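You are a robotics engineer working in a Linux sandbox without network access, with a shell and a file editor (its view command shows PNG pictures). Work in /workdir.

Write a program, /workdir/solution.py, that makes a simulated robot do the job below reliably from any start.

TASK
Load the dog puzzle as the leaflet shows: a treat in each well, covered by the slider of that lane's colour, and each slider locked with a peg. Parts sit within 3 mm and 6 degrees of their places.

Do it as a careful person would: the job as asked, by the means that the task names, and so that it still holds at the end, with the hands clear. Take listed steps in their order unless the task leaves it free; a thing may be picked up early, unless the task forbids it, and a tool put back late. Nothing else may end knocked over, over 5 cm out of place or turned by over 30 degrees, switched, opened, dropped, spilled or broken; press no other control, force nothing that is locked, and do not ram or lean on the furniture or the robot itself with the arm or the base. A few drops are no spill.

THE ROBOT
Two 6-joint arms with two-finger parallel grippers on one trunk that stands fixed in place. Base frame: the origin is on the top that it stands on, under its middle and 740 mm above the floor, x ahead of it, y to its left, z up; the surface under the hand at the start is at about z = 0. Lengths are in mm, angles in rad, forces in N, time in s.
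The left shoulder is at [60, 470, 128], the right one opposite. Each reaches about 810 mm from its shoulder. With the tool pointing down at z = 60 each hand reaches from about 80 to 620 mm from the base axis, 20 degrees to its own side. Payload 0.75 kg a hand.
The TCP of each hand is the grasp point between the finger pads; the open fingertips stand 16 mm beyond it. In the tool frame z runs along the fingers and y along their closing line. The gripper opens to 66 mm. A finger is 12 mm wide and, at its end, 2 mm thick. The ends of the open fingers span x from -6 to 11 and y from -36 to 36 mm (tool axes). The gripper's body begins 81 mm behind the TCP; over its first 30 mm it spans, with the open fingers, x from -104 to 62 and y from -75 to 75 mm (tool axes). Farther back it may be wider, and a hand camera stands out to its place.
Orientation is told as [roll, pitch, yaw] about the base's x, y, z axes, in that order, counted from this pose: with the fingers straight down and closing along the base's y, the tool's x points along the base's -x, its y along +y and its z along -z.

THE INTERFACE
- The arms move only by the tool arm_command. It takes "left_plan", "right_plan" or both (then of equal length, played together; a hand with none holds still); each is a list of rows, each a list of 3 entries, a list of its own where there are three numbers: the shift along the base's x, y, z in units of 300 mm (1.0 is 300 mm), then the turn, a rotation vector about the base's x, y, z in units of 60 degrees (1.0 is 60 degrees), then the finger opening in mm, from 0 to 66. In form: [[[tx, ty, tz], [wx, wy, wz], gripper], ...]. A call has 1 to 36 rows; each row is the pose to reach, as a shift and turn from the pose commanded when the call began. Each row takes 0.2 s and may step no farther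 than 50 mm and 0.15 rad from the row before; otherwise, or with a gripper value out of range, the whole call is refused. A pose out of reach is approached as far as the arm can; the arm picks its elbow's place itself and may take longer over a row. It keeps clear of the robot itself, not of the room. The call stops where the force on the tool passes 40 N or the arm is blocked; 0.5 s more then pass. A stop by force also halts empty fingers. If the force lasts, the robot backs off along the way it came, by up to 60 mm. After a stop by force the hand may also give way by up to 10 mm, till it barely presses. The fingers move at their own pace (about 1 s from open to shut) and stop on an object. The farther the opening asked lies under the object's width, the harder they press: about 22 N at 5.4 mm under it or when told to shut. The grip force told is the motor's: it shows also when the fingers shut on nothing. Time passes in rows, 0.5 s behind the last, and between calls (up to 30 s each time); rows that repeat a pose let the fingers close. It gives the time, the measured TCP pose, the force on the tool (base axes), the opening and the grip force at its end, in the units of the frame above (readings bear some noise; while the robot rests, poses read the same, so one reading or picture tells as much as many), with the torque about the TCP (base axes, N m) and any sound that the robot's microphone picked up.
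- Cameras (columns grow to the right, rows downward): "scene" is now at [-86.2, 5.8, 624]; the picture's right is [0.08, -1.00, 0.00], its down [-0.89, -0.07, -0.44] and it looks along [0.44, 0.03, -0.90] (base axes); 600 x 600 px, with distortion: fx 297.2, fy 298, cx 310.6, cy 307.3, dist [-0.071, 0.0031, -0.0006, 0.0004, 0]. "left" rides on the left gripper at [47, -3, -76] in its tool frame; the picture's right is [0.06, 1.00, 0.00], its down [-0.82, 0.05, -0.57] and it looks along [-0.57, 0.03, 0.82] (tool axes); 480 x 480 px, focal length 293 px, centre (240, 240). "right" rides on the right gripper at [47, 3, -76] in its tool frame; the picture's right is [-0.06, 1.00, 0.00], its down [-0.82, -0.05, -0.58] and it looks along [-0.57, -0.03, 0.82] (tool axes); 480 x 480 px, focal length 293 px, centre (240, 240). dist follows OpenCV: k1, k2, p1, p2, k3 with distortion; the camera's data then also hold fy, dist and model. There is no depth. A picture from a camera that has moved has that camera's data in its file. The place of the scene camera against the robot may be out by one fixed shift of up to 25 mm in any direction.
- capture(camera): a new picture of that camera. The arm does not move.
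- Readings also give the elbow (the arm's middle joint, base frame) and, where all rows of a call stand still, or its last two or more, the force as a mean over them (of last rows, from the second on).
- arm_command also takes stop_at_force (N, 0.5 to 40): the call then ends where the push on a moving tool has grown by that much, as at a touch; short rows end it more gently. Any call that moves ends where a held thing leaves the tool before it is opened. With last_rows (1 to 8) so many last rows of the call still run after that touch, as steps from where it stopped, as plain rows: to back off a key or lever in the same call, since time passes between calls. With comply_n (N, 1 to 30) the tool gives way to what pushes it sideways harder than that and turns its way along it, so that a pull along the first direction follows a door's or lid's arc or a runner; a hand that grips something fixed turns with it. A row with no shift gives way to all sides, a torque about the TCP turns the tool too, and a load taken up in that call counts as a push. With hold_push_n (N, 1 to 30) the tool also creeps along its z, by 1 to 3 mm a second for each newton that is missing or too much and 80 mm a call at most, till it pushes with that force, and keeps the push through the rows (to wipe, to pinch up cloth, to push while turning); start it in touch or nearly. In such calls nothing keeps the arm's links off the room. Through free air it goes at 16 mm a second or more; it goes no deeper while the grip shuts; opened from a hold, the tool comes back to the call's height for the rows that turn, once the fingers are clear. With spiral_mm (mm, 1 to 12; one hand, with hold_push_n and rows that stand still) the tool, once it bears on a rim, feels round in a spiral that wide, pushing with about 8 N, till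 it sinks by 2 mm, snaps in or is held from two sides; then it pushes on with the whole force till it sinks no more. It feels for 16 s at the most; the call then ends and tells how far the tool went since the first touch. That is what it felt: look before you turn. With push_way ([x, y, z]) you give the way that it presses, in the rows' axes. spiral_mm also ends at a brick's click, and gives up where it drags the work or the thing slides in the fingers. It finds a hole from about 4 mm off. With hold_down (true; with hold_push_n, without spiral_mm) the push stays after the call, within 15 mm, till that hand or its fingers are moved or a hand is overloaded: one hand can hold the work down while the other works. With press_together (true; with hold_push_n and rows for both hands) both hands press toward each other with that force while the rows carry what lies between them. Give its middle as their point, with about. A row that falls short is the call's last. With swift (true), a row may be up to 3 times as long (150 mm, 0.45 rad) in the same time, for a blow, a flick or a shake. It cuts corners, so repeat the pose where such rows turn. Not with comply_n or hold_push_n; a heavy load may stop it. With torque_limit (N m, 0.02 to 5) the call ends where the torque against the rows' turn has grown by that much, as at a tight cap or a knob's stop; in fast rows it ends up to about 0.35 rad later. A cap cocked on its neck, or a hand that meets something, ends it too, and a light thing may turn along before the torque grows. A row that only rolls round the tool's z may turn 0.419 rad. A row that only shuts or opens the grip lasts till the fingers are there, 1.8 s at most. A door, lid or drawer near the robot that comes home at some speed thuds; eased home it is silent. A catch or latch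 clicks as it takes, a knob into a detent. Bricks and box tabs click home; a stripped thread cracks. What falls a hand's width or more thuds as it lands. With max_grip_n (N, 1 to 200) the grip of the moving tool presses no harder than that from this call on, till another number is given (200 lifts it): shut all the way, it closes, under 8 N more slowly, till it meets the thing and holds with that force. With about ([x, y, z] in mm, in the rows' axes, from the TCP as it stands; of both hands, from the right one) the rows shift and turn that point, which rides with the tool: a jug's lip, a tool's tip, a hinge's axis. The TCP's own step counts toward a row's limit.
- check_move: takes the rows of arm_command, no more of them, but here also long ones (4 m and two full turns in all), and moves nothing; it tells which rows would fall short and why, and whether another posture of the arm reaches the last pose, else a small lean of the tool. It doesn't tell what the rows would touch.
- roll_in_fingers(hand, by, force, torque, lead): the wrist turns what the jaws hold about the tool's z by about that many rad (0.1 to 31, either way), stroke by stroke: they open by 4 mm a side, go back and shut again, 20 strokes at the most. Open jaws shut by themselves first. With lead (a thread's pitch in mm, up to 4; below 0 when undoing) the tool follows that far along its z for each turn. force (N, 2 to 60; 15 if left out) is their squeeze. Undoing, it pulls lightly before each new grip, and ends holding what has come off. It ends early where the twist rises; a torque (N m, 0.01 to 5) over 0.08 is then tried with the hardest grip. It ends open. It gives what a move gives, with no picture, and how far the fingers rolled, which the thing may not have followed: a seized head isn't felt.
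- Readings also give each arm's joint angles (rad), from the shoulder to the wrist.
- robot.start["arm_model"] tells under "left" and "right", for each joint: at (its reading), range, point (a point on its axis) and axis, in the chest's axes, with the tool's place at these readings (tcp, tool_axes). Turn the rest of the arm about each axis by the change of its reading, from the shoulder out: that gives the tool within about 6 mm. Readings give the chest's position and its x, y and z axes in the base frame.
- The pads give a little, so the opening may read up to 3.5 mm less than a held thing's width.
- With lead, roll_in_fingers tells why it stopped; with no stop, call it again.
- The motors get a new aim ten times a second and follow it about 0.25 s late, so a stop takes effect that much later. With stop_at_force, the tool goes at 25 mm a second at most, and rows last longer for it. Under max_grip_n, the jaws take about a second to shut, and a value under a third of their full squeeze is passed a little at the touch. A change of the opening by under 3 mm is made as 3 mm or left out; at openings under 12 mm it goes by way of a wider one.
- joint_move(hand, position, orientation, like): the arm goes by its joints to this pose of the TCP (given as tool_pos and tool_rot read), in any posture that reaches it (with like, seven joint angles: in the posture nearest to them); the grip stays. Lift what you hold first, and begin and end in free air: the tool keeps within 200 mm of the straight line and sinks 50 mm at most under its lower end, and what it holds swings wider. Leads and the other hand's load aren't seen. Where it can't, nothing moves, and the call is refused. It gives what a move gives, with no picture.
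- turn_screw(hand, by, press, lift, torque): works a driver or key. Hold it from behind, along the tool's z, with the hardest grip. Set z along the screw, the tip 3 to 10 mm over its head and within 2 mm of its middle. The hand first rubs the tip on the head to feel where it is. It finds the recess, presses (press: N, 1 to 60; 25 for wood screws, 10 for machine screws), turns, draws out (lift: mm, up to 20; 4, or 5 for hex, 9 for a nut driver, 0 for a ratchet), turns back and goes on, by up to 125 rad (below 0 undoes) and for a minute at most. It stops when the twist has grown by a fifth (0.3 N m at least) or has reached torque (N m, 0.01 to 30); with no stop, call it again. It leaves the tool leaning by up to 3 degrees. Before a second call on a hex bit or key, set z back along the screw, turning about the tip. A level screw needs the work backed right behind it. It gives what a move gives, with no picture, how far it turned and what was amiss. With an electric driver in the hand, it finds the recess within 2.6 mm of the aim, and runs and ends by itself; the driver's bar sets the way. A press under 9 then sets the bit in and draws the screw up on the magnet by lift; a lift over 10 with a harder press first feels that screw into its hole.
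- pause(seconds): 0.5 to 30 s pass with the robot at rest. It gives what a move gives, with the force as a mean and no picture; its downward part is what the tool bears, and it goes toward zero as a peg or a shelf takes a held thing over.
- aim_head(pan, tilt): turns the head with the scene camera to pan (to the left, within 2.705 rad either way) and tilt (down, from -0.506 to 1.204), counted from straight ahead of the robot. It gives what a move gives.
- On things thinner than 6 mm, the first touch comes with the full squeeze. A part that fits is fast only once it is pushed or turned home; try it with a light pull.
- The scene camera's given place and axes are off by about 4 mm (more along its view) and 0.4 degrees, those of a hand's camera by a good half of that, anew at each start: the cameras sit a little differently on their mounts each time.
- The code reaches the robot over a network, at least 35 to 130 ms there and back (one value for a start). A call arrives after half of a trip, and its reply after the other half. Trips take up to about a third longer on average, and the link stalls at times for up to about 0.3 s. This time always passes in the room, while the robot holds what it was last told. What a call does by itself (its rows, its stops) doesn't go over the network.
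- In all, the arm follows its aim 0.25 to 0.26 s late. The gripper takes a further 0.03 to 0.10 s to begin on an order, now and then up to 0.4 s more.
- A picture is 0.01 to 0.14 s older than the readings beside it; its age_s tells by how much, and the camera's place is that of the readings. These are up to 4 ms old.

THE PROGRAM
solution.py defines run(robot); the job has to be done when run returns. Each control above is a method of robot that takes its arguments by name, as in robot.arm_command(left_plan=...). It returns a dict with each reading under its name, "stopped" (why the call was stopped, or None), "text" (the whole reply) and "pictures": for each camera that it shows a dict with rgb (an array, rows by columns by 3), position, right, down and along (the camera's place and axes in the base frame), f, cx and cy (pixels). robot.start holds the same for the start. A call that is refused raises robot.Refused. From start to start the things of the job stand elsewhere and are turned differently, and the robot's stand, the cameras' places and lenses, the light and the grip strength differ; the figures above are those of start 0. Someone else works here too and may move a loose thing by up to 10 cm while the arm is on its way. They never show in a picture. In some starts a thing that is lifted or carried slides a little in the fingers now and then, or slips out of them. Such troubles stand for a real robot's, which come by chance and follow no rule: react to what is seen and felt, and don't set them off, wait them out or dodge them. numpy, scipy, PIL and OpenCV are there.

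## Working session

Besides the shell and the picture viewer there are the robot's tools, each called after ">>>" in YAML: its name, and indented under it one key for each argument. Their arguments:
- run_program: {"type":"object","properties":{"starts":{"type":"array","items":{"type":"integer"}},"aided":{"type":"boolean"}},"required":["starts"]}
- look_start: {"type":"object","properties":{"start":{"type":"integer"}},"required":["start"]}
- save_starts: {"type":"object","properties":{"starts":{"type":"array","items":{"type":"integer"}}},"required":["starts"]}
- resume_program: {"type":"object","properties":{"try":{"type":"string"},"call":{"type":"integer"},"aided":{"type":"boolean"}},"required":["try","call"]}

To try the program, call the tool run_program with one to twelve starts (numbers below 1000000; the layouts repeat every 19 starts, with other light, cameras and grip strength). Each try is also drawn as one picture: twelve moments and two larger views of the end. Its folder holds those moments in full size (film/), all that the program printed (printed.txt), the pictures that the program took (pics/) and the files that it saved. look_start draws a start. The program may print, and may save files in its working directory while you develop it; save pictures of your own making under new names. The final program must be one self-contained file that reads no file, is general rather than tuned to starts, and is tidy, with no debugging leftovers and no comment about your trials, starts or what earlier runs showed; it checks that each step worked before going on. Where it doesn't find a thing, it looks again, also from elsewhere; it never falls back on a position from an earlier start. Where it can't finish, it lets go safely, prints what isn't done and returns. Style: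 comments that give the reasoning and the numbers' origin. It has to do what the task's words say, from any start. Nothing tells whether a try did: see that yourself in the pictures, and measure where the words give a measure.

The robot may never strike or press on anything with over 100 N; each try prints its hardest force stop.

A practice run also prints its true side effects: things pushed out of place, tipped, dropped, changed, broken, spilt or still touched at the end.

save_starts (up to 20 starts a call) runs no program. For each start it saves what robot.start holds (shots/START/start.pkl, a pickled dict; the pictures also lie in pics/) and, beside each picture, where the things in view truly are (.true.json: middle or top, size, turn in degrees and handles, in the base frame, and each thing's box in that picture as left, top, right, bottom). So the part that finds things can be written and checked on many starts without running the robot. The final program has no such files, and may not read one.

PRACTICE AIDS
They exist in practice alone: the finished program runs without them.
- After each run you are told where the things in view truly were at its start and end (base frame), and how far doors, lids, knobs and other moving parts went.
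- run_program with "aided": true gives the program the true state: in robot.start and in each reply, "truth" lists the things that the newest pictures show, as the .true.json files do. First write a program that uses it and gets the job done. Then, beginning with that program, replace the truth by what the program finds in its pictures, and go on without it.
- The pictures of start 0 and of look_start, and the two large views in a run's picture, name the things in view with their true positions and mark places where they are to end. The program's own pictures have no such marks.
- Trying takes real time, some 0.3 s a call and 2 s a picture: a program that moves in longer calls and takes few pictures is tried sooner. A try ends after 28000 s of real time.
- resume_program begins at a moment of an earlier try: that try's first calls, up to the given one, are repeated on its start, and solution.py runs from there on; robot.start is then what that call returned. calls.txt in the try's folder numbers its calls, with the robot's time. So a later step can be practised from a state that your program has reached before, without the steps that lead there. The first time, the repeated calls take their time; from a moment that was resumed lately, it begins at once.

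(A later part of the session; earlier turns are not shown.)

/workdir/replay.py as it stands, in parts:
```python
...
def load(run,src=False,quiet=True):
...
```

>>> run_program:
  starts: [30007,30008,30009,30010,30011,30012,30013]

```text
start 30007: the program ran to its end; ended at 595 s after 511 calls; force stops 0; side effects: none; picture: runs/021_start30007/film.png
truly, at the start (base frame, mm): dog puzzle board middle [146.0, -27.0, 24.0], turned -88.0 degrees; liver treat middle [245.0, 382.0, 13.0], turned -94.0 degrees; red slider middle [197.0, -416.0, 17.0], turned 104.0 degrees; bone peg middle [395.0, 377.0, 41.0], turned -14.0 degrees; liver treat middle [257.0, 323.0, 13.0], turned -74.0 degrees; yellow slider middle [370.0, -80.0, 17.0], turned 4.0 degrees; bone peg middle [379.0, 314.0, 41.0], turned -14.0 degrees; liver treat middle [269.0, 264.0, 13.0], turned -54.0 degrees; blue slider middle [194.0, -231.0, 17.0], turned -171.0 degrees; bone peg middle [362.0, 251.0, 41.0], turned -14.0 degrees; peg block middle [379.0, 314.0, 11.0], turned -104.0 degrees; treat dish middle [257.0, 323.0, 5.0], turned -79.0 degrees; leaflet middle [554.0, -26.0, 133.0], turned -92.0 degrees
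truly, at the end (base frame, mm): dog puzzle board middle [146.0, -27.0, 24.0], turned -88.0 degrees; red slider middle [181.0, 53.0, 51.0], turned -126.0 degrees; bone peg middle [146.0, -27.0, 48.0], turned -88.0 degrees; yellow slider middle [185.0, -27.0, 51.0], turned -8.0 degrees; bone peg middle [149.0, -105.0, 48.0], turned -88.0 degrees; blue slider middle [188.0, -104.0, 51.0], turned 147.0 degrees; bone peg middle [143.0, 51.0, 48.0], turned -88.0 degrees; treat dish middle [257.0, 323.0, 5.0], turned -79.0 degrees; peg block middle [379.0, 314.0, 11.0], turned -104.0 degrees; potted coleus middle [600.0, -519.0, 136.0], turned -90.0 degrees
124 The treat for the yellow lane lies 2.5 mm and 5 degrees off its place; the fingers cannot reach it down there.
308 slider for the red lane: the board is not where it was
511 The puzzle is loaded.

start 30008: the program ran to its end; ended at 551 s after 499 calls; force stops 0; side effects: none; picture: runs/021_start30008/film.png
truly, at the start (base frame, mm): dog puzzle board middle [300.0, 55.0, 24.0], turned -173.0 degrees; liver treat middle [195.0, 367.0, 13.0], turned -77.0 degrees; red slider middle [416.0, -255.0, 17.0], turned 31.0 degrees; bone peg middle [397.0, 361.0, 41.0], turned -14.0 degrees; liver treat middle [223.0, 314.0, 13.0], turned -57.0 degrees; yellow slider middle [391.0, -111.0, 17.0], turned -116.0 degrees; bone peg middle [381.0, 298.0, 41.0], turned -14.0 degrees; liver treat middle [251.0, 261.0, 13.0], turned -37.0 degrees; blue slider middle [123.0, -107.0, 17.0], turned 45.0 degrees; bone peg middle [366.0, 235.0, 41.0], turned -14.0 degrees; peg block middle [381.0, 298.0, 11.0], turned -104.0 degrees; treat dish middle [223.0, 314.0, 5.0], turned -62.0 degrees; leaflet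 middle [583.0, 94.0, 133.0], turned -85.0 degrees
truly, at the end (base frame, mm): dog puzzle board middle [300.0, 55.0, 24.0], turned -173.0 degrees; red slider middle [381.0, 27.0, 51.0], turned 124.0 degrees; bone peg middle [377.0, 66.0, 48.0], turned 8.0 degrees; yellow slider middle [306.0, 18.0, 51.0], turned -88.0 degrees; bone peg middle [300.0, 55.0, 48.0], turned 8.0 degrees; blue slider middle [229.0, 7.0, 51.0], turned 55.0 degrees; bone peg middle [223.0, 45.0, 48.0], turned 8.0 degrees; treat dish middle [223.0, 314.0, 5.0], turned -62.0 degrees; peg block middle [382.0, 298.0, 11.0], turned -104.0 degrees; potted coleus middle [650.0, -469.0, 136.0], turned -90.0 degrees
499 The puzzle is loaded.

start 30009: the program ran to its end; ended at 537 s after 480 calls; force stops 0; side effects: none; picture: runs/021_start30009/film.png
truly, at the start (base frame, mm): dog puzzle board middle [245.0, 58.0, 24.0], turned -100.0 degrees; liver treat middle [296.0, 382.0, 13.0], turned -139.0 degrees; red slider middle [214.0, -304.0, 17.0], turned 85.0 degrees; bone peg middle [457.0, 355.0, 41.0], turned -1.0 degrees; liver treat middle [262.0, 332.0, 13.0], turned -119.0 degrees; yellow slider middle [378.0, -128.0, 17.0], turned 12.0 degrees; bone peg middle [456.0, 290.0, 41.0], turned -1.0 degrees; liver treat middle [228.0, 282.0, 13.0], turned -99.0 degrees; blue slider middle [164.0, -164.0, 17.0], turned -139.0 degrees; bone peg middle [455.0, 225.0, 41.0], turned -1.0 degrees; treat dish middle [262.0, 332.0, 5.0], turned -124.0 degrees; peg block middle [456.0, 290.0, 11.0], turned -91.0 degrees; leaflet middle [632.0, -23.0, 133.0], turned -92.0 degrees
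truly, at the end (base frame, mm): dog puzzle board middle [245.0, 58.0, 24.0], turned -100.0 degrees; red slider middle [297.0, 129.0, 51.0], turned -163.0 degrees; bone peg middle [245.0, 58.0, 48.0], turned -100.0 degrees; yellow slider middle [282.0, 50.0, 51.0], turned 6.0 degrees; bone peg middle [230.0, -18.0, 48.0], turned -101.0 degrees; blue slider middle [268.0, -27.0, 51.0], turned 179.0 degrees; bone peg middle [259.0, 135.0, 48.0], turned -100.0 degrees; treat dish middle [262.0, 332.0, 5.0], turned -124.0 degrees; peg block middle [455.0, 291.0, 11.0], turned -91.0 degrees; potted coleus middle [650.0, -469.0, 136.0], turned -90.0 degrees
480 The puzzle is loaded.

start 30010: the program ran to its end; ended at 549 s after 479 calls; force stops 0; side effects: none; picture: runs/021_start30010/film.png
truly, at the start (base frame, mm): dog puzzle board middle [218.0, 27.0, 24.0], turned -29.0 degrees; liver treat middle [276.0, 428.0, 13.0], turned -102.0 degrees; red slider middle [408.0, -326.0, 17.0], turned -149.0 degrees; bone peg middle [420.0, 406.0, 41.0], turned -20.0 degrees; liver treat middle [278.0, 368.0, 13.0], turned -82.0 degrees; yellow slider middle [417.0, -228.0, 17.0], turned 131.0 degrees; bone peg middle [397.0, 345.0, 41.0], turned -20.0 degrees; liver treat middle [281.0, 308.0, 13.0], turned -62.0 degrees; blue slider middle [183.0, -210.0, 17.0], turned -66.0 degrees; bone peg middle [374.0, 284.0, 41.0], turned -20.0 degrees; peg block middle [397.0, 345.0, 11.0], turned -110.0 degrees; treat dish middle [278.0, 368.0, 5.0], turned -87.0 degrees; leaflet middle [596.0, 92.0, 133.0], turned -91.0 degrees
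truly, at the end (base frame, mm): dog puzzle board middle [219.0, 27.0, 24.0], turned -29.0 degrees; red slider middle [169.0, 98.0, 51.0], turned -72.0 degrees; bone peg middle [150.0, 65.0, 48.0], turned -29.0 degrees; yellow slider middle [238.0, 60.0, 51.0], turned 180.0 degrees; bone peg middle [287.0, -10.0, 48.0], turned -28.0 degrees; blue slider middle [304.0, 24.0, 51.0], turned -48.0 degrees; bone peg middle [219.0, 27.0, 48.0], turned -29.0 degrees; treat dish middle [278.0, 368.0, 5.0], turned -87.0 degrees; peg block middle [397.0, 345.0, 11.0], turned -110.0 degrees; potted coleus middle [650.0, -469.0, 136.0], turned -90.0 degrees
158 The treat for the red lane lies 0.7 mm and 7 degrees off its place; the fingers cannot reach it down there.
299 slider for the red lane: the board is not where it was
479 The puzzle is loaded.

start 30011: the program ran to its end; ended at 546 s after 478 calls; force stops 0; side effects: none; picture: runs/021_start30011/film.png
truly, at the start (base frame, mm): dog puzzle board middle [273.0, -3.0, 24.0], turned -164.0 degrees; liver treat middle [196.0, 348.0, 13.0], turned -114.0 degrees; red slider middle [465.0, -384.0, 17.0], turned 84.0 degrees; bone peg middle [403.0, 346.0, 41.0], turned 0.0 degrees; liver treat middle [186.0, 289.0, 13.0], turned -94.0 degrees; yellow slider middle [332.0, -166.0, 17.0], turned 168.0 degrees; bone peg middle [403.0, 281.0, 41.0], turned 0.0 degrees; liver treat middle [177.0, 230.0, 13.0], turned -74.0 degrees; blue slider middle [157.0, -308.0, 17.0], turned -28.0 degrees; bone peg middle [402.0, 216.0, 41.0], turned 0.0 degrees; peg block middle [403.0, 281.0, 11.0], turned -90.0 degrees; leaflet middle [547.0, 7.0, 133.0], turned -92.0 degrees; treat dish middle [186.0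, 289.0, 5.0], turned -99.0 degrees
truly, at the end (base frame, mm): dog puzzle board middle [273.0, -3.0, 24.0], turned -164.0 degrees; red slider middle [360.0, -18.0, 51.0], turned 151.0 degrees; bone peg middle [198.0, -24.0, 48.0], turned 16.0 degrees; yellow slider middle [284.0, -39.0, 51.0], turned -145.0 degrees; bone peg middle [348.0, 18.0, 48.0], turned 16.0 degrees; blue slider middle [209.0, -60.0, 51.0], turned 0.0 degrees; bone peg middle [273.0, -3.0, 48.0], turned 16.0 degrees; treat dish middle [186.0, 289.0, 5.0], turned -99.0 degrees; peg block middle [402.0, 281.0, 11.0], turned -91.0 degrees; potted coleus middle [650.0, -519.0, 136.0], turned -90.0 degrees
478 The puzzle is loaded.

start 30012: the program ran to its end; ended at 658 s after 593 calls; force stops 0; side effects: none; picture: runs/021_start30012/film.png
truly, at the start (base frame, mm): dog puzzle board middle [316.0, 86.0, 24.0], turned 175.0 degrees; liver treat middle [267.0, 406.0, 13.0], turned -107.0 degrees; red slider middle [284.0, -396.0, 17.0], turned -54.0 degrees; bone peg middle [394.0, 440.0, 41.0], turned 16.0 degrees; liver treat middle [265.0, 346.0, 13.0], turned -87.0 degrees; yellow slider middle [372.0, -159.0, 17.0], turned 148.0 degrees; bone peg middle [413.0, 377.0, 41.0], turned 16.0 degrees; liver treat middle [264.0, 286.0, 13.0], turned -67.0 degrees; blue slider middle [182.0, -251.0, 17.0], turned 121.0 degrees; bone peg middle [431.0, 315.0, 41.0], turned 16.0 degrees; treat dish middle [265.0, 346.0, 5.0], turned -92.0 degrees; peg block middle [413.0, 377.0, 11.0], turned -74.0 degrees; leaflet middle [600.0, 91.0, 133.0], turned -93.0 degrees
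truly, at the end (base frame, mm): dog puzzle board middle [316.0, 87.0, 24.0], turned 174.0 degrees; red slider middle [389.0, 41.0, 51.0], turned 8.0 degrees; bone peg middle [239.0, 94.0, 48.0], turned -5.0 degrees; yellow slider middle [312.0, 49.0, 51.0], turned -148.0 degrees; bone peg middle [316.0, 87.0, 48.0], turned -5.0 degrees; blue slider middle [234.0, 56.0, 51.0], turned 170.0 degrees; bone peg middle [393.0, 79.0, 48.0], turned -5.0 degrees; treat dish middle [265.0, 346.0, 5.0], turned -92.0 degrees; peg block middle [412.0, 377.0, 11.0], turned -74.0 degrees; potted coleus middle [650.0, -469.0, 136.0], turned -90.0 degrees
217 slider for the red lane: the slider is no longer there
593 The puzzle is loaded.

start 30013: the program ran to its end; ended at 595 s after 538 calls; force stops 0; side effects: none; picture: runs/021_start30013/film.png
truly, at the start (base frame, mm): dog puzzle board middle [289.0, -59.0, 24.0], turned -13.0 degrees; liver treat middle [179.0, 241.0, 13.0], turned -89.0 degrees; red slider middle [419.0, -442.0, 17.0], turned 153.0 degrees; bone peg middle [361.0, 296.0, 41.0], turned -23.0 degrees; liver treat middle [196.0, 183.0, 13.0], turned -69.0 degrees; yellow slider middle [466.0, -276.0, 17.0], turned -133.0 degrees; bone peg middle [336.0, 236.0, 41.0], turned -23.0 degrees; liver treat middle [213.0, 126.0, 13.0], turned -49.0 degrees; blue slider middle [281.0, -239.0, 17.0], turned -39.0 degrees; bone peg middle [311.0, 176.0, 41.0], turned -23.0 degrees; peg block middle [336.0, 236.0, 11.0], turned -113.0 degrees; leaflet middle [625.0, 22.0, 133.0], turned -92.0 degrees; treat dish middle [196.0, 183.0, 5.0], turned -74.0 degrees
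truly, at the end (base frame, mm): dog puzzle board middle [289.0, -59.0, 24.0], turned -13.0 degrees; red slider middle [221.0, -5.0, 51.0], turned -156.0 degrees; bone peg middle [365.0, -76.0, 48.0], turned -12.0 degrees; yellow slider middle [297.0, -22.0, 51.0], turned -116.0 degrees; bone peg middle [213.0, -42.0, 48.0], turned -12.0 degrees; blue slider middle [374.0, -39.0, 51.0], turned -33.0 degrees; bone peg middle [289.0, -59.0, 48.0], turned -13.0 degrees; peg block middle [336.0, 236.0, 11.0], turned -113.0 degrees; treat dish middle [196.0, 183.0, 5.0], turned -74.0 degrees; potted coleus middle [650.0, -569.0, 136.0], turned -90.0 degrees
538 The puzzle is loaded.
```

```bash
cd /workdir && sed -n 1,75p runs/021_start30007/trace.txt; echo ------; sed -n 1,70p runs/021_start30010/trace.txt
```

```text
23  calibration left misfit 0.25
40  calibration right misfit 0.33
45    close treat share 0.82 [258. 324.   4.] [252.23 327.65   3.94]
45  treat for the blue lane left cost 0.6 [252.23 327.65   3.94] rest None
58    held treat 0.97 0.30 [0.44 0.01 0.13] [-0.   -0.04 -0.  ]
64    held treat 0.94 0.30 [-0.07  0.02  0.05] [-0.   -0.11  0.  ]
67    held treat 1.00 0.30 [ 0.05 -0.   -0.31] [ 0.   0.6 -0. ]
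76    lower treat short -0.8 tip [ 1.05 -0.14 11.08]
77    lower treat short 0.4 tip [ 1.1  -0.09  6.36]
78    lower treat short 2.1 tip [0.86 0.69 2.04]
85    check treat in the blue lane share 0.43 [ 0.   -0.75  0.08] [-0.   -0.01 -0.52]
92    close treat share 1.00 [246. 384.   4.] [239.4  386.01   4.01]
92  treat for the yellow lane left cost 0.0 [239.4  386.01   4.01] rest None
105    held treat 1.00 0.30 [0.31 0.03 0.1 ] [-0.   -0.03 -0.  ]
111    held treat 0.97 0.30 [ 1.   -0.01  0.39] [ 0.   -0.55 -0.  ]
114    held treat 1.00 0.30 [-0.14  0.    0.1 ] [-0.   -0.25  0.  ]
116    lower treat short 0.9 tip [ 0.11 -0.67 12.77]
118    lower treat short 2.2 tip [2.17 0.96 8.11]
119    lower treat short 1.1 tip [0.51 0.41 1.07]
124    check treat in the yellow lane share 0.45 [-1.6  -1.9  -0.04] [-0.   -0.01  5.35]
124 The treat for the yellow lane lies 2.5 mm and 5 degrees off its place; the fingers cannot reach it down there.
131    close treat share 0.90 [270. 267.   4.] [264.9  269.23   3.85]
131  treat for the red lane left cost 0.0 [264.9  269.23   3.85] rest None
143    held treat 1.00 0.30 [-0.25  0.01  0.15] [-0.   -0.25  0.  ]
148    held treat 1.00 0.30 [ 0.05 -0.03 -0.07] [0.   0.53 0.  ]
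151    held treat 0.97 0.30 [-0.08 -0.02 -0.01] [0.  0.2 0. ]
153    lower treat short 0.5 tip [ 0.12 -0.67 12.38]
154    lower treat short 0.3 tip [0.19 0.2  6.19]
155    lower treat short 0.1 tip [-0.42  0.2   0.09]
161    check treat in the red lane share 0.51 [ 0.42 -0.32  0.01] [-0.   -0.01 -0.02]
168    close slider share 0.90 [ 192. -228.    0.] [ 196.79 -227.35   -0.98]
168  slider for the blue lane right cost 0.1 [ 196.79 -227.35   -0.98] rest None
183    held slider 0.90 0.30 [ 0.45  0.09 -0.17] [-0.03 -0.27  0.  ]
188    held slider 0.77 0.30 [-0.04 -0.1  -0.02] [ 0.   -0.36 -0.  ]
196    held slider 0.77 0.30 [ 0.07 -0.03 -0.04] [-0.16  0.11  0.  ]
199    lower slider short -0.4 tip [1.18 0.67 4.85]
200    lower slider short 0.4 tip [0.87 0.12 0.21]
205    check slider in the blue lane share 0.30 [ -0.12 -64.46  -0.61] [-0.05  0.07 -0.  ]
209    check slider in the blue lane share 0.36 [  0.02 -37.02  -0.81] [0.04 0.1  0.  ]
213    check slider in the blue lane share 0.54 [ 0.4  -0.16  0.07] [-0.07  0.1  -0.  ]
217    check slider in the blue lane share 0.56 [ 0.75 -0.1   0.07] [ 0.01 -0.01  0.  ]
223    close slider share 0.00 [369. -78.   0.] [369. -78.   0.]
230    close slider share 1.00 [375. -18.   0.] [375.89 -16.94   1.27]
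230  slider for the yellow lane right cost 0.1 [375.89 -16.94   1.27] rest None
242    held slider 0.99 0.30 [0.78 0.05 0.15] [ 0.14 -0.46  0.  ]
247    held slider 0.82 0.30 [-0.07 -0.15 -0.08] [-0.13 -0.13 -0.  ]
250    held slider 0.80 0.30 [ 0.17  0.08 -0.1 ] [ 0.02 -0.18  0.  ]
252    lower slider short -1.2 tip [1.66 0.64 4.  ]
253    lower slider short 0.5 tip [1.13 0.5  0.26]
258    check slider in the yellow lane share 0.23 [ -0.25 -62.4    0.37] [-0.05  0.15 -0.  ]
262    check slider in the yellow lane share 0.32 [  1.08 -34.65   0.06] [0.06 0.14 0.  ]
266    check slider in the yellow lane share 0.50 [1.06 0.08 0.4 ] [ 0.03  0.1  -0.  ]
270    check slider in the yellow lane share 0.51 [ 0.19 -0.03 -0.79] [ 0.03 -0.    0.  ]
277    close slider share 0.96 [ 195. -411.    0.] [ 201.65 -412.28   -0.19]
277  slider for the red lane right cost 0.2 [ 201.65 -412.28   -0.19] rest None
290    held slider 1.00 0.30 [ 0.37  0.01 -0.18] [ 0.03 -0.47 -0.  ]
296    held slider 0.85 0.30 [0.18 0.02 0.05] [ 0.03 -0.1   0.  ]
300    held slider 0.97 0.30 [ 0.09  0.   -0.15] [-0.05  0.    0.  ]
302    lower slider short 0.5 tip [ 1.38 -0.5   5.77]
303    lower slider short 0.8 tip [ 0.56 -0.29  0.75]
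308 slider for the red lane: the board is not where it was
316    check slider in the red lane share 0.26 [ -0.07 -67.87  -0.01] [ 0.01 -0.03  0.  ]
323    close slider share 0.70 [111.9   52.33  34.24] [112.68  51.2   34.95]
323  slider for the red lane left cost 0.1 [112.68  51.2   34.95] rest None
336    held slider 0.81 0.30 [0.1  0.15 0.26] [ 0.22 -0.13 -0.  ]
341    held slider 0.78 0.30 [ 0.05  0.16 -0.2 ] [ 0.02 -0.27 -0.  ]
344    held slider 0.76 0.30 [-0.11  0.15  0.26] [-0.15 -0.25  0.  ]
346    lower slider short 0.6 tip [ 1.04 -0.41  5.95]
347    lower slider short 0.5 tip [ 0.08 -0.13  0.52]
352    check slider in the red lane share 0.18 [ -1.19 -66.12   0.12] [ 0.   -0.04  0.  ]
356    check slider in the red lane share 0.15 [ -1.37 -37.32  -0.03] [-0.05 -0.06  0.  ]
360    check slider in the red lane share 0.39 [ 0.53 -0.32  0.69] [-0.   -0.06  0.  ]
364    check slider in the red lane share 0.39 [-0.25 -0.09  0.25] [0.04 0.01 0.  ]
370    close peg share 0.97 [378. 315.   5.] [373.91 320.04   4.86]
370  peg for the blue lane left cost 0.4 [373.91 320.04   4.86] rest None
------
22  calibration left misfit 0.13
40  calibration right misfit 0.41
45    close treat share 1.00 [282. 309.   4.] [282.4  309.61   4.14]
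45  treat for the blue lane left cost 0.1 [282.4  309.61   4.14] rest None
57    held treat 1.00 0.30 [-0.31 -0.    0.15] [ 0.   -0.37 -0.  ]
62    held treat 0.78 0.30 [ 0.16 -0.01  0.43] [ 0.   -1.11 -0.  ]
66    held treat 1.00 0.30 [-0.13 -0.01 -0.1 ] [ 0.    0.43 -0.  ]
70    lower treat short 1.8 tip [ 0.25 -0.98 13.63]
71    lower treat short 2.1 tip [-0.31 -0.49  8.04]
72    lower treat short 2.4 tip [ 0.36 -0.7   2.42]
80    check treat in the blue lane share 0.31 [-0.14  0.22 -0.  ] [0.   0.01 4.54]
86    close treat share 1.00 [279. 369.   4.] [280.04 369.85   4.13]
86  treat for the yellow lane left cost 0.2 [280.04 369.85   4.13] rest None
99    held treat 1.00 0.30 [-0.1  -0.01  0.02] [-0.    0.33 -0.  ]
104    held treat 0.62 0.30 [ 0.33 -0.02  0.24] [ 0.   -0.19  0.  ]
108    held treat 1.00 0.30 [-0.28  0.02 -0.02] [-0.    0.18  0.  ]
110    lower treat short 0.5 tip [ 0.57 -0.17 12.33]
111    lower treat short -0.6 tip [ 0.16 -0.07  5.32]
112    lower treat short -0.5 tip [ 0.05 -0.22 -0.5 ]
118    check treat in the yellow lane share 0.12 [ 0.59  1.01 -0.17] [-0.    0.02  4.38]
124    close treat share 1.00 [279. 432.   4.] [277.06 430.4    4.05]
124  treat for the red lane left cost 0.2 [277.06 430.4    4.05] rest None
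140    held treat 1.00 0.30 [0.17 0.   0.02] [ 0.    0.09 -0.  ]
145    held treat 0.73 0.30 [ 0.38 -0.01  0.29] [ 0.   -0.46 -0.  ]
148    held treat 0.97 0.30 [-0.27 -0.01  0.18] [ 0.   -0.55 -0.  ]
150    lower treat short -1.8 tip [ 0.31 -0.18 10.03]
151    lower treat short -1.7 tip [ 0.63 -0.08  4.2 ]
152    lower treat short -0.7 tip [ 0.77  0.15 -0.71]
158    check treat in the red lane share 0.26 [ 0.66  0.26 -0.2 ] [-0.    0.02  7.09]
158 The treat for the red lane lies 0.7 mm and 7 degrees off its place; the fingers cannot reach it down there.
164    close slider share 1.00 [ 180. -210.    0.] [ 183.97 -210.08   -0.23]
164  slider for the blue lane right cost 0.3 [ 183.97 -210.08   -0.23] rest None
180    held slider 1.00 0.30 [ 0.24  0.   -0.24] [0.01 0.29 0.  ]
185    held slider 0.94 0.30 [-0.02  0.16  0.21] [ 0.15 -0.12 -0.  ]
190    held slider 0.85 0.30 [ 0.1   0.06 -0.06] [-0.06 -0.22 -0.  ]
194    lower slider short -0.7 tip [-0.8   0.33  4.69]
195    lower slider short 0.4 tip [-0.26  0.23  0.39]
200    check slider in the blue lane share 0.34 [ -1.03 -65.41   0.54] [0.01 0.07 0.  ]
204    check slider in the blue lane share 0.36 [  1.43 -35.3    0.38] [ 0.01 -0.01 -0.  ]
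208    check slider in the blue lane share 0.62 [ 0.26 -0.34  0.45] [0.02 0.01 0.  ]
212    check slider in the blue lane share 0.57 [-1.13 -0.29 -0.52] [-0.01  0.01  0.  ]
219    close slider share 1.00 [ 414. -228.    0.] [ 417.83 -228.95    0.45]
219  slider for the yellow lane right cost 0.2 [ 417.83 -228.95    0.45] rest None
231    held slider 0.99 0.30 [0.15 0.02 0.  ] [ 0.03 -0.48  0.  ]
237    held slider 0.83 0.30 [ 0.06  0.03 -0.02] [ 0.08 -0.11 -0.  ]
240    held slider 0.80 0.30 [-0.03  0.06 -0.16] [ 0.16  0.16 -0.  ]
243    lower slider short -2.2 tip [-0.98 -0.01  3.16]
244    lower slider short 0.9 tip [ 0.11 -0.16  0.88]
249    check slider in the yellow lane share 0.25 [ -0.81 -66.87   0.72] [-0.01  0.04 -0.  ]
253    check slider in the yellow lane share 0.26 [  1.42 -38.1    0.64] [-0. -0.  0.]
257    check slider in the yellow lane share 0.62 [-1.06 -0.29  0.3 ] [0.04 0.02 0.  ]
261    check slider in the yellow lane share 0.52 [ 0.95  0.06 -0.39] [-0. -0. -0.]
268    close slider share 0.99 [ 405. -324.    0.] [ 409.16 -326.57    0.56]
268  slider for the red lane right cost 0.3 [ 409.16 -326.57    0.56] rest None
281    held slider 1.00 0.30 [-0.07  0.07 -0.32] [ 0.03  0.33 -0.  ]
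287    held slider 0.85 0.30 [0.02 0.03 0.34] [ 0.02 -0.22 -0.  ]
291    held slider 0.70 0.30 [ 0.2  -0.09 -0.25] [-0.11 -0.06 -0.  ]
293    lower slider short 0.2 tip [1.32 0.65 5.45]
294    lower slider short 0.3 tip [-0.02  0.13  0.33]
299 slider for the red lane: the board is not where it was
306    check slider in the red lane share 0.26 [  1.26 -66.61   0.17] [-0.02 -0.01 -0.  ]
309    close slider share 0.81 [138.17  38.52  34.47] [138.02  38.74  35.54]
309  slider for the red lane right cost 0.3 [138.02  38.74  35.54] rest None
324    held slider 0.74 0.30 [ 0.27  0.04 -0.2 ] [-0.33 -0.18 -0.  ]
329    held slider 0.82 0.30 [-0.1   0.02 -0.03] [ 0.03 -0.17  0.  ]
332    held slider 0.72 0.30 [ 0.17 -0.06 -0.17] [-0.06 -0.06 -0.  ]
334    lower slider short -0.2 tip [0.59 0.59 5.2 ]
335    lower slider short -0.0 tip [ 0.04 -0.44 -0.  ]
340    check slider in the red lane share 0.32 [  0.74 -67.11  -0.78] [0.07 0.08 0.  ]
344    check slider in the red lane share 0.31 [  1.05 -37.78  -0.01] [-0.01  0.05  0.  ]
```

```bash
cd /workdir && cat replay.py; cat endchk.py; cat chk.py; cat pick_pics.py; cat vdev.py
```

```text
"""replay.py RUN : runs that try's own solution.py (or src with SRC=1) against its recorded replies and keeps every fit."""
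import sys,os,glob,pickle,json,traceback,io,contextlib
import numpy as np, cv2
import vdev
from vdev import overlay,show
class End(BaseException): pass
class Replay:
    class Refused(Exception): pass
    def __init__(s,log): s.log=log; s.start=log[0][2]; s.i=0; s.warned=False
    def __getattr__(s,name):
        def call(**kw):
            s.i+=1
            if s.i>=len(s.log) or s.log[s.i][0]!=name: raise End(f'replay ends at {s.i} ({name})')
            r=s.log[s.i][2]
            if isinstance(r,tuple): raise s.Refused(r[1])
            return r
        return call
def caller():
    f=sys._getframe(2)
    while f.f_code.co_name[0]=='<' and f.f_back: f=f.f_back
    return f.f_code.co_name
def load(run,src=False,quiet=True):
    d=glob.glob(f'/workdir/runs/{run}*')[0] if run[-1]!='/' else '/workdir/runs/'+run[:-1]
    log=pickle.load(open(d+'/log.pkl','rb'))
    code=''.join(open(f).read() for f in sorted(glob.glob('/workdir/src/*.py'))) if src else open(d+'/solution.py').read().split('# ===== development')[0]
    full=open(d+'/solution.py').read()
    if 'FAULTS = ' in full: code+='\n'+full[full.index('FAULTS = '):]
    G={}; exec(code,G); R=Replay(log); fits=[]; moves=[]; f0=G['fit']; m0=G['Arm'].follow; jobs=[]
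    def fit(view,shape,guess,sigma,search=0,*a,**k):
        p,sh=f0(view,shape,guess,sigma,search,*a,**k)
        fits.append(dict(i=R.i,view=G['copy'].copy(view),shape=shape,guess=guess,pose=p,share=sh,mask=k.get('mask'),by=caller())); return p,sh
    def follow(arm,path,*a,**k):
        rec=dict(i0=R.i,side=arm.side,q0=arm.joints,c0=arm.command,goal=path[-1],n=len(path),extra=arm.extra_lag,by=[sys._getframe(j).f_code.co_name for j in (2,3)],ze=arm.zero_errors)
        try: return m0(arm,path,*a,**k)
        finally: rec.update(i=R.i,q=arm.joints,c=arm.command,pose=arm.pose,wanted=arm.backward(path[-1])-arm.zero_errors,sag=arm.sag(arm.joints)); moves.append(rec)
    G['fit']=fit; G['Arm'].follow=follow; j0=G['Job'].__init__
    def ji(s,*a): j0(s,*a); jobs.append(s)
    G['Job'].__init__=ji
    out=io.StringIO()
    try:
        with contextlib.redirect_stdout(out if quiet else sys.stdout): G['run'](R)
    except End as e: print(e)
    except Exception as e: print('EXC',repr(e),'at',R.i) if quiet else traceback.print_exc()
    return dict(G=G,log=log,fits=fits,moves=moves,job=jobs[0],dir=d)
def pic(f,crop=None,scale=1,label=True):
    v=f['view']; c=None
    if crop:
        pts=f['shape'].outline(v,f['pose'])[0]
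        c=(v.project(pts.mean(0) if len(pts) else f['pose'][:3,3]),crop)
    im=overlay(v,[(f['shape'],f['pose'])],scale,f['mask'],flip=v.rgb.shape[0]==480,crop=c)
    cv2.putText(im,'%d %s %.2f'%(f['i'],f['by'],f['share']),(3,14),0,.5,(255,255,0),1)
    return im
if __name__=='__main__':
    if len(sys.argv)>2 and os.path.exists('/workdir/v/m.png'): os.remove('/workdir/v/m.png')
    D=load(sys.argv[1],bool(os.environ.get('SRC')))
    F=D['fits']
    if len(sys.argv)>2:
        a,b=map(int,sys.argv[2].split(':')); best={}
        for f in F:
            k=(f['i'],f['by'],type(f['shape']).__name__)
            if a<=f['i']<=b and (k not in best or f['share']>best[k]['share']): best[k]=f
        only=sys.argv[3].split(',') if len(sys.argv)>3 else None
        L=[f for f in best.values() if not only or any(o in f['by'] for o in only)][:12]
        cr=int(os.environ.get('CROP',0))
        show([pic(f,cr or None,2 if cr else 1) for f in L],min(4,len(L)),size=380)
    else:
        best={}
        for f in F: k=(f['i'],f['by']); best[k]=max(best.get(k,0),f['share'])
        print(' '.join('%d:%s:%.0f'%(i,b.split('_')[-1][:5],100*v) for (i,b),v in best.items() if i>27))
"""endchk.py PREFIX: messages and own final checks"""
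import re,glob,sys,numpy as np
for f in sorted(sum((glob.glob('runs/%s*/trace.txt'%p) for p in sys.argv[1:]),[])):
    last={}
    for l in open(f):
        m=re.match(r'(\d+)\s+check (\w+) in the (\w+) lane share ([\d.]+) \[(.*?)\] \[(.*?)\]',l)
        if m:
            d=np.array(m[5].split(),float); a=np.array(m[6].split(),float)
            last[m[2],m[3]]='%.1f/%.0f(%s)'%(np.linalg.norm(d),abs((a[2]+45)%90-45),m[4][1:])
    print(f.split('/')[1],' | '.join(' '.join(last.get((k,c),'--') for c in ('red','yellow','blue')) for k in ('treat','slider','peg')))
import re,glob,sys,numpy as np
np.set_printoptions(suppress=True,precision=1,linewidth=170)
A={}
for f in sorted(sum((glob.glob('runs/%s*/trace.txt'%p) for p in sys.argv[1:]),[])):
    last={}
    for l in open(f):
        m=re.match(r'(\d+)\s+check (\w+) in the (\w+) lane share ([\d.]+) \[(.*?)\] \[(.*?)\]',l)
        if m: last[m[2],m[3]]=(f.split('/')[1],int(m[1]),float(m[4]),*map(float,m[5].split()),*map(float,m[6].split()))
    for (k,lane),v in last.items(): A.setdefault(k,[]).append(v)
for k,V in A.items():
    N=np.array([v[2:] for v in V]); d=np.hypot(N[:,1],N[:,2]); yaw=(N[:,6]+45)%90-45
    print(k,len(V),'share min',np.sort(N[:,0])[:5].round(2).tolist(),'mean',N[:,1:4].mean(0),'sd',N[:,1:4].std(0),'dist top',np.sort(d)[::-1][:8],'yaw top',np.sort(abs(yaw))[::-1][:8],'tilt',np.sort(np.hypot(N[:,4],N[:,5]))[::-1][:4])
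    print('   worst',[(V[i][0],V[i][1]) for i in np.argsort(-d)[:3]],'yaw',[(V[i][0],V[i][1]) for i in np.argsort(-abs(yaw))[:3]])
"""pick_pics.py by crop RUN:i ... : overlays of chosen fits"""
from replay import *
by,crop=sys.argv[1],int(sys.argv[2]); ims=[]; cache={}
for a in sys.argv[3:]:
    run,i=a.split(':')
    if run not in cache: cache[run]=load(run+'/',bool(os.environ.get('SRC')))['fits']
    F=[f for f in cache[run] if f['i']==int(i) and by in f['by']]
    if F: ims.append(pic(max(F,key=lambda f:f['share']),crop or None,2 if crop else 1))
show(ims,min(3,len(ims)),size=400)
import glob,pickle,json
exec(''.join(open(f).read() for f in sorted(glob.glob('/workdir/src/*.py'))))
np.set_printoptions(suppress=True,precision=2,linewidth=170)
def tool_read(r,h): return frame(r[h+'_tool_pos'],Rotation.from_euler('xyz',r[h+'_tool_rot']).as_matrix()@TOOL_DOWN)
def overlay(view,items,scale=2,mask=None,flip=True,crop=None):
    im=cv2.resize(view.rgb.clip(0,255).astype(np.uint8),None,fx=scale,fy=scale,interpolation=cv2.INTER_CUBIC)
    m=view.blocked if mask is None else view.blocked|mask
    cs,_=cv2.findContours(cv2.resize(m,None,fx=scale,fy=scale,interpolation=cv2.INTER_NEAREST),cv2.RETR_LIST,cv2.CHAIN_APPROX_SIMPLE); cv2.drawContours(im,cs,-1,(255,0,255),1)
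    for shape,T in items:
        X,n,c=shape.outline(view,T); u=view.project(X); ok=view.shows(u)
        if not ok.any(): continue
        o,f=find_edges(view,u[ok],n[ok],c[ok],2)
        for p,g in zip(u[ok],f&(abs(o)<1)): cv2.circle(im,tuple(((p+.5)*scale-.5).round().astype(int).tolist()),1,(0,255,255) if g else (255,0,0),-1)
    if crop is not None:
        c,r=crop; x,y=np.clip(c,r,im.shape[0]/scale-r).astype(int); im=im[(y-r)*scale:(y+r)*scale,(x-r)*scale:(x+r)*scale]
    return np.ascontiguousarray(im[::-1,::-1] if flip else im)
def show(ims,cols,f='/workdir/v/m.png',size=None):
    if size: ims=[cv2.resize(i,(size,size),interpolation=cv2.INTER_AREA) for i in ims]
    ims=list(ims)+[np.zeros_like(ims[0])]*(-len(ims)%cols)
    cv2.imwrite(f,np.vstack([np.hstack(ims[i:i+cols]) for i in range(0,len(ims),cols)])[...,::-1])
```

```bash
cd /workdir && timeout 500 python pick_pics.py sight_seated 45 021_start30007:85 021_start30007:124 021_start30007:161 021_start30010:80 021_start30010:118 021_start30010:158; cp v/m.png v/a.png; python endchk.py 021; python chk.py 021 020 019 018
```

```text
021_start30007 0.5/0(.51) 2.5/5(.45) 0.8/1(.43) | 0.4/0(.39) 0.8/0(.51) 0.8/0(.56) | 0.2/0(.42) 0.8/0(.42) 0.5/0(.35)
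021_start30008 0.3/3(.59) 0.5/3(.29) 0.7/2(.59) | 0.8/0(.41) 1.6/0(.32) 1.4/0(.37) | 0.5/0(.42) 0.5/0(.42) 0.7/0(.42)
021_start30009 1.5/1(.45) 1.9/0(.37) 0.9/1(.43) | 1.5/0(.42) 0.6/0(.47) 1.1/0(.51) | 1.0/0(.42) 0.6/0(.42) 0.5/0(.39)
021_start30010 0.7/7(.26) 1.2/4(.12) 0.3/5(.31) | 0.7/0(.57) 1.0/0(.52) 1.3/0(.57) | 1.0/1(.37) 1.1/0(.39) 1.2/0(.39)
021_start30011 0.9/1(.48) 0.6/0(.43) 0.5/1(.45) | 1.6/0(.35) 1.4/0(.18) 0.8/0(.43) | 0.7/1(.40) 1.1/0(.42) 1.1/0(.37)
021_start30012 0.4/2(.45) 0.3/1(.31) 0.5/1(.48) | 1.1/0(.59) 0.5/0(.44) 0.6/0(.48) | 0.9/0(.42) 1.4/0(.42) 1.7/0(.37)
021_start30013 0.4/3(.37) 0.4/2(.37) 0.5/3(.51) | 0.7/0(.21) 1.4/0(.42) 1.2/0(.48) | 0.7/0(.40) 1.7/1(.35) 0.9/0(.39)
treat 92 share min [0.04, 0.12, 0.15, 0.2, 0.2] mean [ 0.2 -0.1  0.1] sd [1.1 0.7 0.2] dist top [6.5 4.9 2.5 2.2 2.1 2.1 2.  1.9] yaw top [9.2 7.1 5.4 5.1 5.1 4.7 4.6 4.5] tilt [0. 0. 0. 0.]
   worst [('018_start4', 72), ('018_start7', 71), ('021_start30007', 124)] yaw [('018_start0', 75), ('021_start30010', 158), ('021_start30007', 124)]
slider 92 share min [0.13, 0.16, 0.18, 0.21, 0.21] mean [-0.1 -0.1 -0.2] sd [1.1 0.3 0.4] dist top [2.7 2.6 1.9 1.9 1.8 1.8 1.7 1.7] yaw top [0. 0. 0. 0. 0. 0. 0. 0.] tilt [0.1 0.1 0.1 0. ]
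   worst [('019_start2', 500), ('020_start20012', 319), ('020_start20009', 345)] yaw [('018_start0', 468), ('018_start0', 563), ('018_start0', 705)]
peg 90 share min [0.31, 0.32, 0.34, 0.35, 0.35] mean [-0.  -0.2 -0.1] sd [0.3 0.3 0.6] dist top [0.9 0.9 0.8 0.8 0.8 0.7 0.7 0.7] yaw top [1.  0.9 0.9 0.8 0.7 0.7 0.7 0.6] tilt [0.4 0.4 0.3 0.3]
   worst [('021_start30012', 578), ('021_start30013', 536), ('018_start8', 757)] yaw [('021_start30011', 464), ('021_start30013', 536), ('018_start1', 749)]
```

View /workdir/v/a.png

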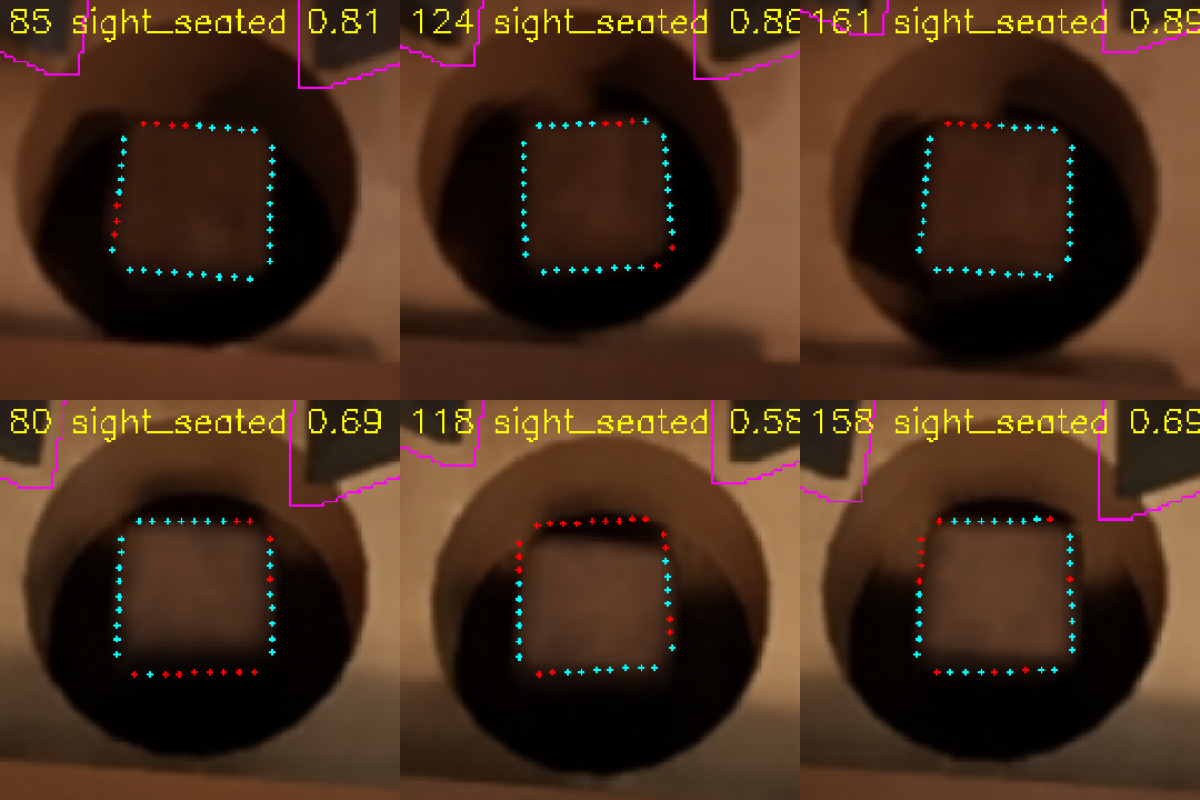

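```bash
cd /workdir && timeout 500 python pick_pics.py sight_board 0 021_start30007:308 021_start30010:299 021_start30007:352 021_start30007:111 021_start30007:114 021_start30007:124; cp v/m.png v/a.png; cat mv.py; timeout 200 python mv.py 021_start30007/ 112:125 | head -40
```

```text
"""mv.py RUN a:b : the moves of a replay, with their end errors"""
from replay import *
np.set_printoptions(suppress=True,precision=1,linewidth=200)
D=load(sys.argv[1],bool(os.environ.get('SRC'))); a,b=map(int,sys.argv[2].split(':')); G=D['G']
for m in D['moves']:
    if a<=m['i']<=b:
        e=(m['pose']-m['goal'])[:3,3]
        print(m['i'],m['side'][0],'/'.join(m['by']),m['n'],'z %.0f'%m['goal'][2,3],'err',e,'want',(m['wanted']-m['q0'])*1e3,'miss',(m['wanted']-m['q'])*1e3,'lag',(m['c']-m['q']-m['sag'])*1e3,'x',m['extra']*1e3)
112 l settle/aim 4 z 65 err [ 0.1 -0.2  1.3] want [ -1.1  38.   60.    1.1 -88.4  -2.8] miss [-0.3  6.2 -6.3  0.8  7.7  0.2] lag [-3.9 22.3  0.6  6.1  3.3 -6.9] x [-1.6  3.6 -0.2  2.8 -0.5 -4.6]
115 l settle/lower 1 z 63 err [-0.2  0.3  1.1] want [-0.3  6.2 -7.7  1.1  3.   6. ] miss [ 0.9  3.8 -2.7 -1.9  0.9  4.1] lag [-2.7 19.9 -9.9  3.4  4.4  2.1] x [-1.6  3.6 -0.2  2.8 -0.5 -4.6]
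116 l lower/place 4 z 57 err [-0.7  0.1  0.9] want [  0.9   9.7   7.3  -1.9 -15.1   4.1] miss [  1.2   7.5 -10.1   0.2  10.2   3.6] lag [ 1.6 23.6 -3.2  0.5  5.8  1.6] x [-1.6  3.6 -0.2  2.8 -0.5 -4.6]
117 l lower/place 4 z 52 err [-0.1 -2.8  3.2] want [ 1.2 13.7 -0.5  0.2 -5.5  3.6] miss [-0.1  6.7 -1.   4.2 12.5 -0.1] lag [ 0.3 23.  -8.1  5.6  8.1 -2.2] x [-1.6  3.6 -0.2  2.8 -0.5 -4.6]
118 l lower/place 3 z 52 err [ 1.  -1.8  2.2] want [-0.1  6.7 -1.   4.2 12.5 -0.1] miss [-1.1  3.7  1.2  0.1  6.9 -1.7] lag [-1.1 19.9 -5.9  5.4 10.5 -4.5] x [-1.6  3.6 -0.2  2.8 -0.5 -4.6]
119 l lower/place 5 z 46 err [ 0.4 -0.3  1.1] want [-1.1 10.2 10.2  0.1 -8.6 -1.8] miss [-0.3  4.7 -4.6 -0.8  6.7 -0.9] lag [-3.9 20.9  2.3  4.6  2.3 -7.9] x [-1.6  3.6 -0.2  2.8 -0.5 -4.6]
120 l settle/deliver 1 z 46 err [-0.   0.1  0.8] want [-0.3  4.7 -4.6 -0.8  6.7 -0.9] miss [-0.2  2.4 -1.4  0.5  0.5 -1.1] lag [-3.8 18.5 -8.5  1.3  4.1 -8.2] x [-1.6  3.6 -0.2  2.8 -0.5 -4.6]
122 l rise/deliver 5 z 93 err [-0.2  0.2 -2.5] want [  0.  -41.9 -84.2  -0.  126.    0.1] miss [ 0.8 -5.3  0.6 -1.3 -1.2  0.3] lag [ -2.2 -14.1  -6.6   0.9   2.3  -6.2] x [-1.6  3.6 -0.2  2.8 -0.5 -4.6]
125 l park/survey 3 z 170 err [-0.8 -0.4 -1.8] want [   0.   -16.9 -234.6   -0.   251.5    0.4] miss [ 0.1  1.  -7.8  4.1  8.1  2.7] lag [ -2.3  17.2 -15.    5.2  11.7  -1.6] x [-1.6  3.6 -0.2  2.8 -0.5 -4.6]
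```

View /workdir/v/a.png

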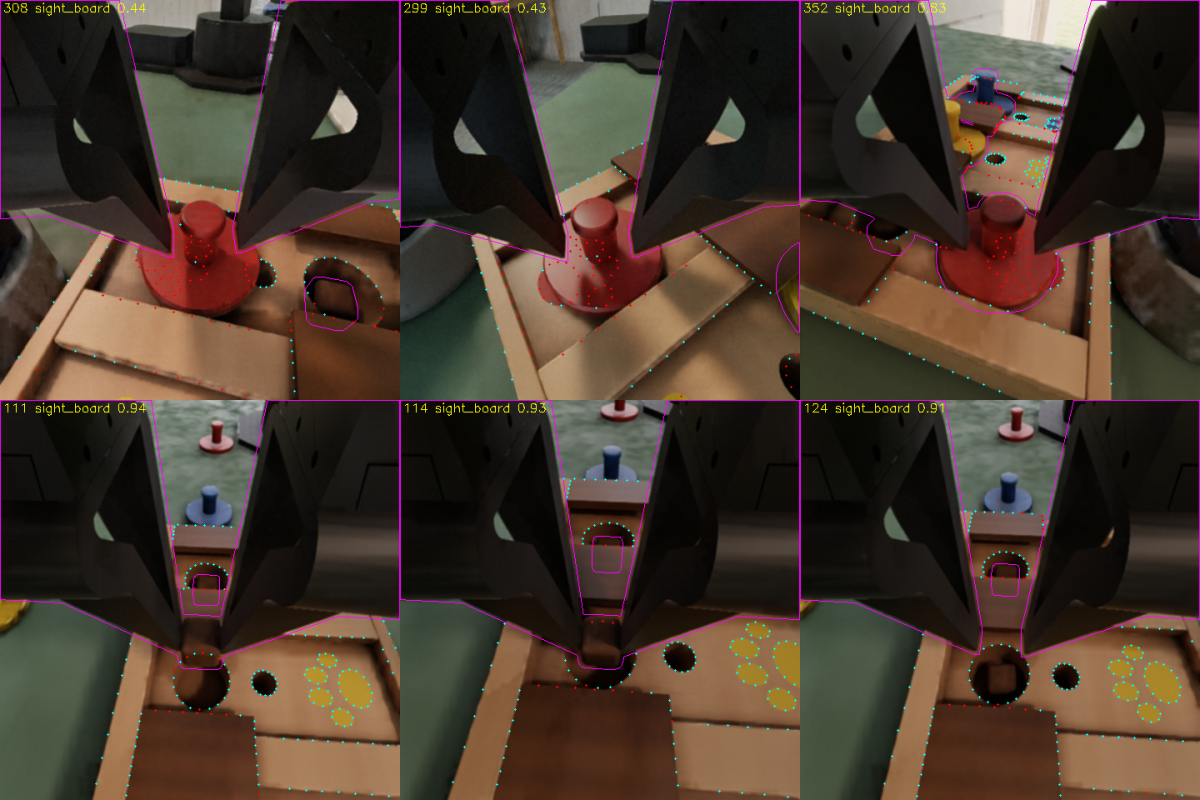

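```bash
cd /workdir && sed -n 116,126p runs/021_start30007/calls.txt | cut -c1-220; cat ed.py; python - <<'E'
import pickle,glob
for d in sorted(glob.glob('runs/021*')):
    L=pickle.load(open(d+'/log.pkl','rb'))
    out=[]
    for i,(n,kw,r) in enumerate(L):
        if n=='arm_command' and kw.get('max_grip_n')==200:
            s='left' if 'left_plan' in kw else 'right'
            if kw[s+'_plan'][0][2]==19.5: out.append((i,s,r[s+'_grip_width'],L[i-1][2][s+'_grip_width'],L[i-1][2][s+'_grasp_force'],[round(a-b,1) for a,b in zip(r[s+'_tool_pos'],L[i-1][2][s+'_tool_pos'])]))
    print(d,out)
E
```

```text
116 148.4 s arm_command
117 149.8 s arm_command
118 151.0 s arm_command
119 152.7 s arm_command
120 153.5 s arm_command
121 154.7 s arm_command
122 156.3 s arm_command
123 157.4 s pause
124 157.5 s capture
125 158.8 s arm_command
126 162.2 s arm_command
def sub(f,a,b):
    import glob
    f=glob.glob('/workdir/src/%s_*.py'%f)[0]
    s=open(f).read(); assert s.count(a)==1,(f,a,s.count(a)); open(f,'w').write(s.replace(a,b))
def between(f,a,b,new):
    import glob
    f=glob.glob('/workdir/src/%s_*.py'%f)[0]
    s=open(f).read(); assert s.count(a)==1,(f,a,s.count(a)); i=s.index(a); j=s.index(b,i+len(a)) if b else len(s); open(f,'w').write(s[:i]+new+s[j:])
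runs/021_start30007 [(82, 'left', 19.2, 16.1, 4.6, [0.2, -1.2, 1.6]), (121, 'left', 19.2, 16.1, 4.2, [-0.5, -0.5, 0.1]), (158, 'left', 19.4, 16.3, 3.6, [0.3, -0.8, 0.4])]
runs/021_start30008 [(82, 'left', 19.1, 16.0, 5.4, [0.1, -0.6, -0.1]), (129, 'left', 19.1, 16.0, 5.1, [1.1, 0.3, 0.4]), (173, 'left', 19.1, 16.0, 4.6, [-0.2, -0.2, 1.1])]
runs/021_start30009 [(78, 'left', 20.0, 15.9, 6.0, [0.2, 0.2, -0.3]), (117, 'left', 20.0, 15.9, 5.8, [0.1, -0.1, 0.0]), (154, 'left', 20.0, 15.9, 7.0, [-0.2, 0.3, -0.4])]
runs/021_start30010 [(77, 'left', 19.1, 16.0, 4.5, [0.2, 0.3, -0.3]), (115, 'left', 19.4, 16.4, 3.1, [-0.6, -0.5, -1.0]), (155, 'left', 19.3, 16.2, 4.2, [0.1, -0.1, 0.4])]
runs/021_start30011 [(78, 'left', 18.9, 16.1, 5.7, [-0.2, 1.1, -1.9]), (122, 'left', 19.1, 16.1, 6.5, [0.4, -2.0, 0.0]), (178, 'left', 19.1, 16.1, 4.6, [0.7, -1.2, 0.7])]
runs/021_start30012 [(84, 'left', 19.4, 16.3, 3.3, [0.0, 0.0, -0.3]), (126, 'left', 18.9, 16.1, 5.5, [0.0, -0.1, 0.0]), (168, 'left', 17.4, 16.1, 5.7, [0.3, -0.1, 0.4])]
runs/021_start30013 [(124, 'right', 19.2, 16.1, 4.2, [1.0, -0.2, 0.8]), (164, 'left', 18.9, 16.1, 5.1, [-0.3, 0.4, 1.0]), (210, 'left', 19.2, 16.1, 4.1, [0.3, -0.4, 0.1])]
```

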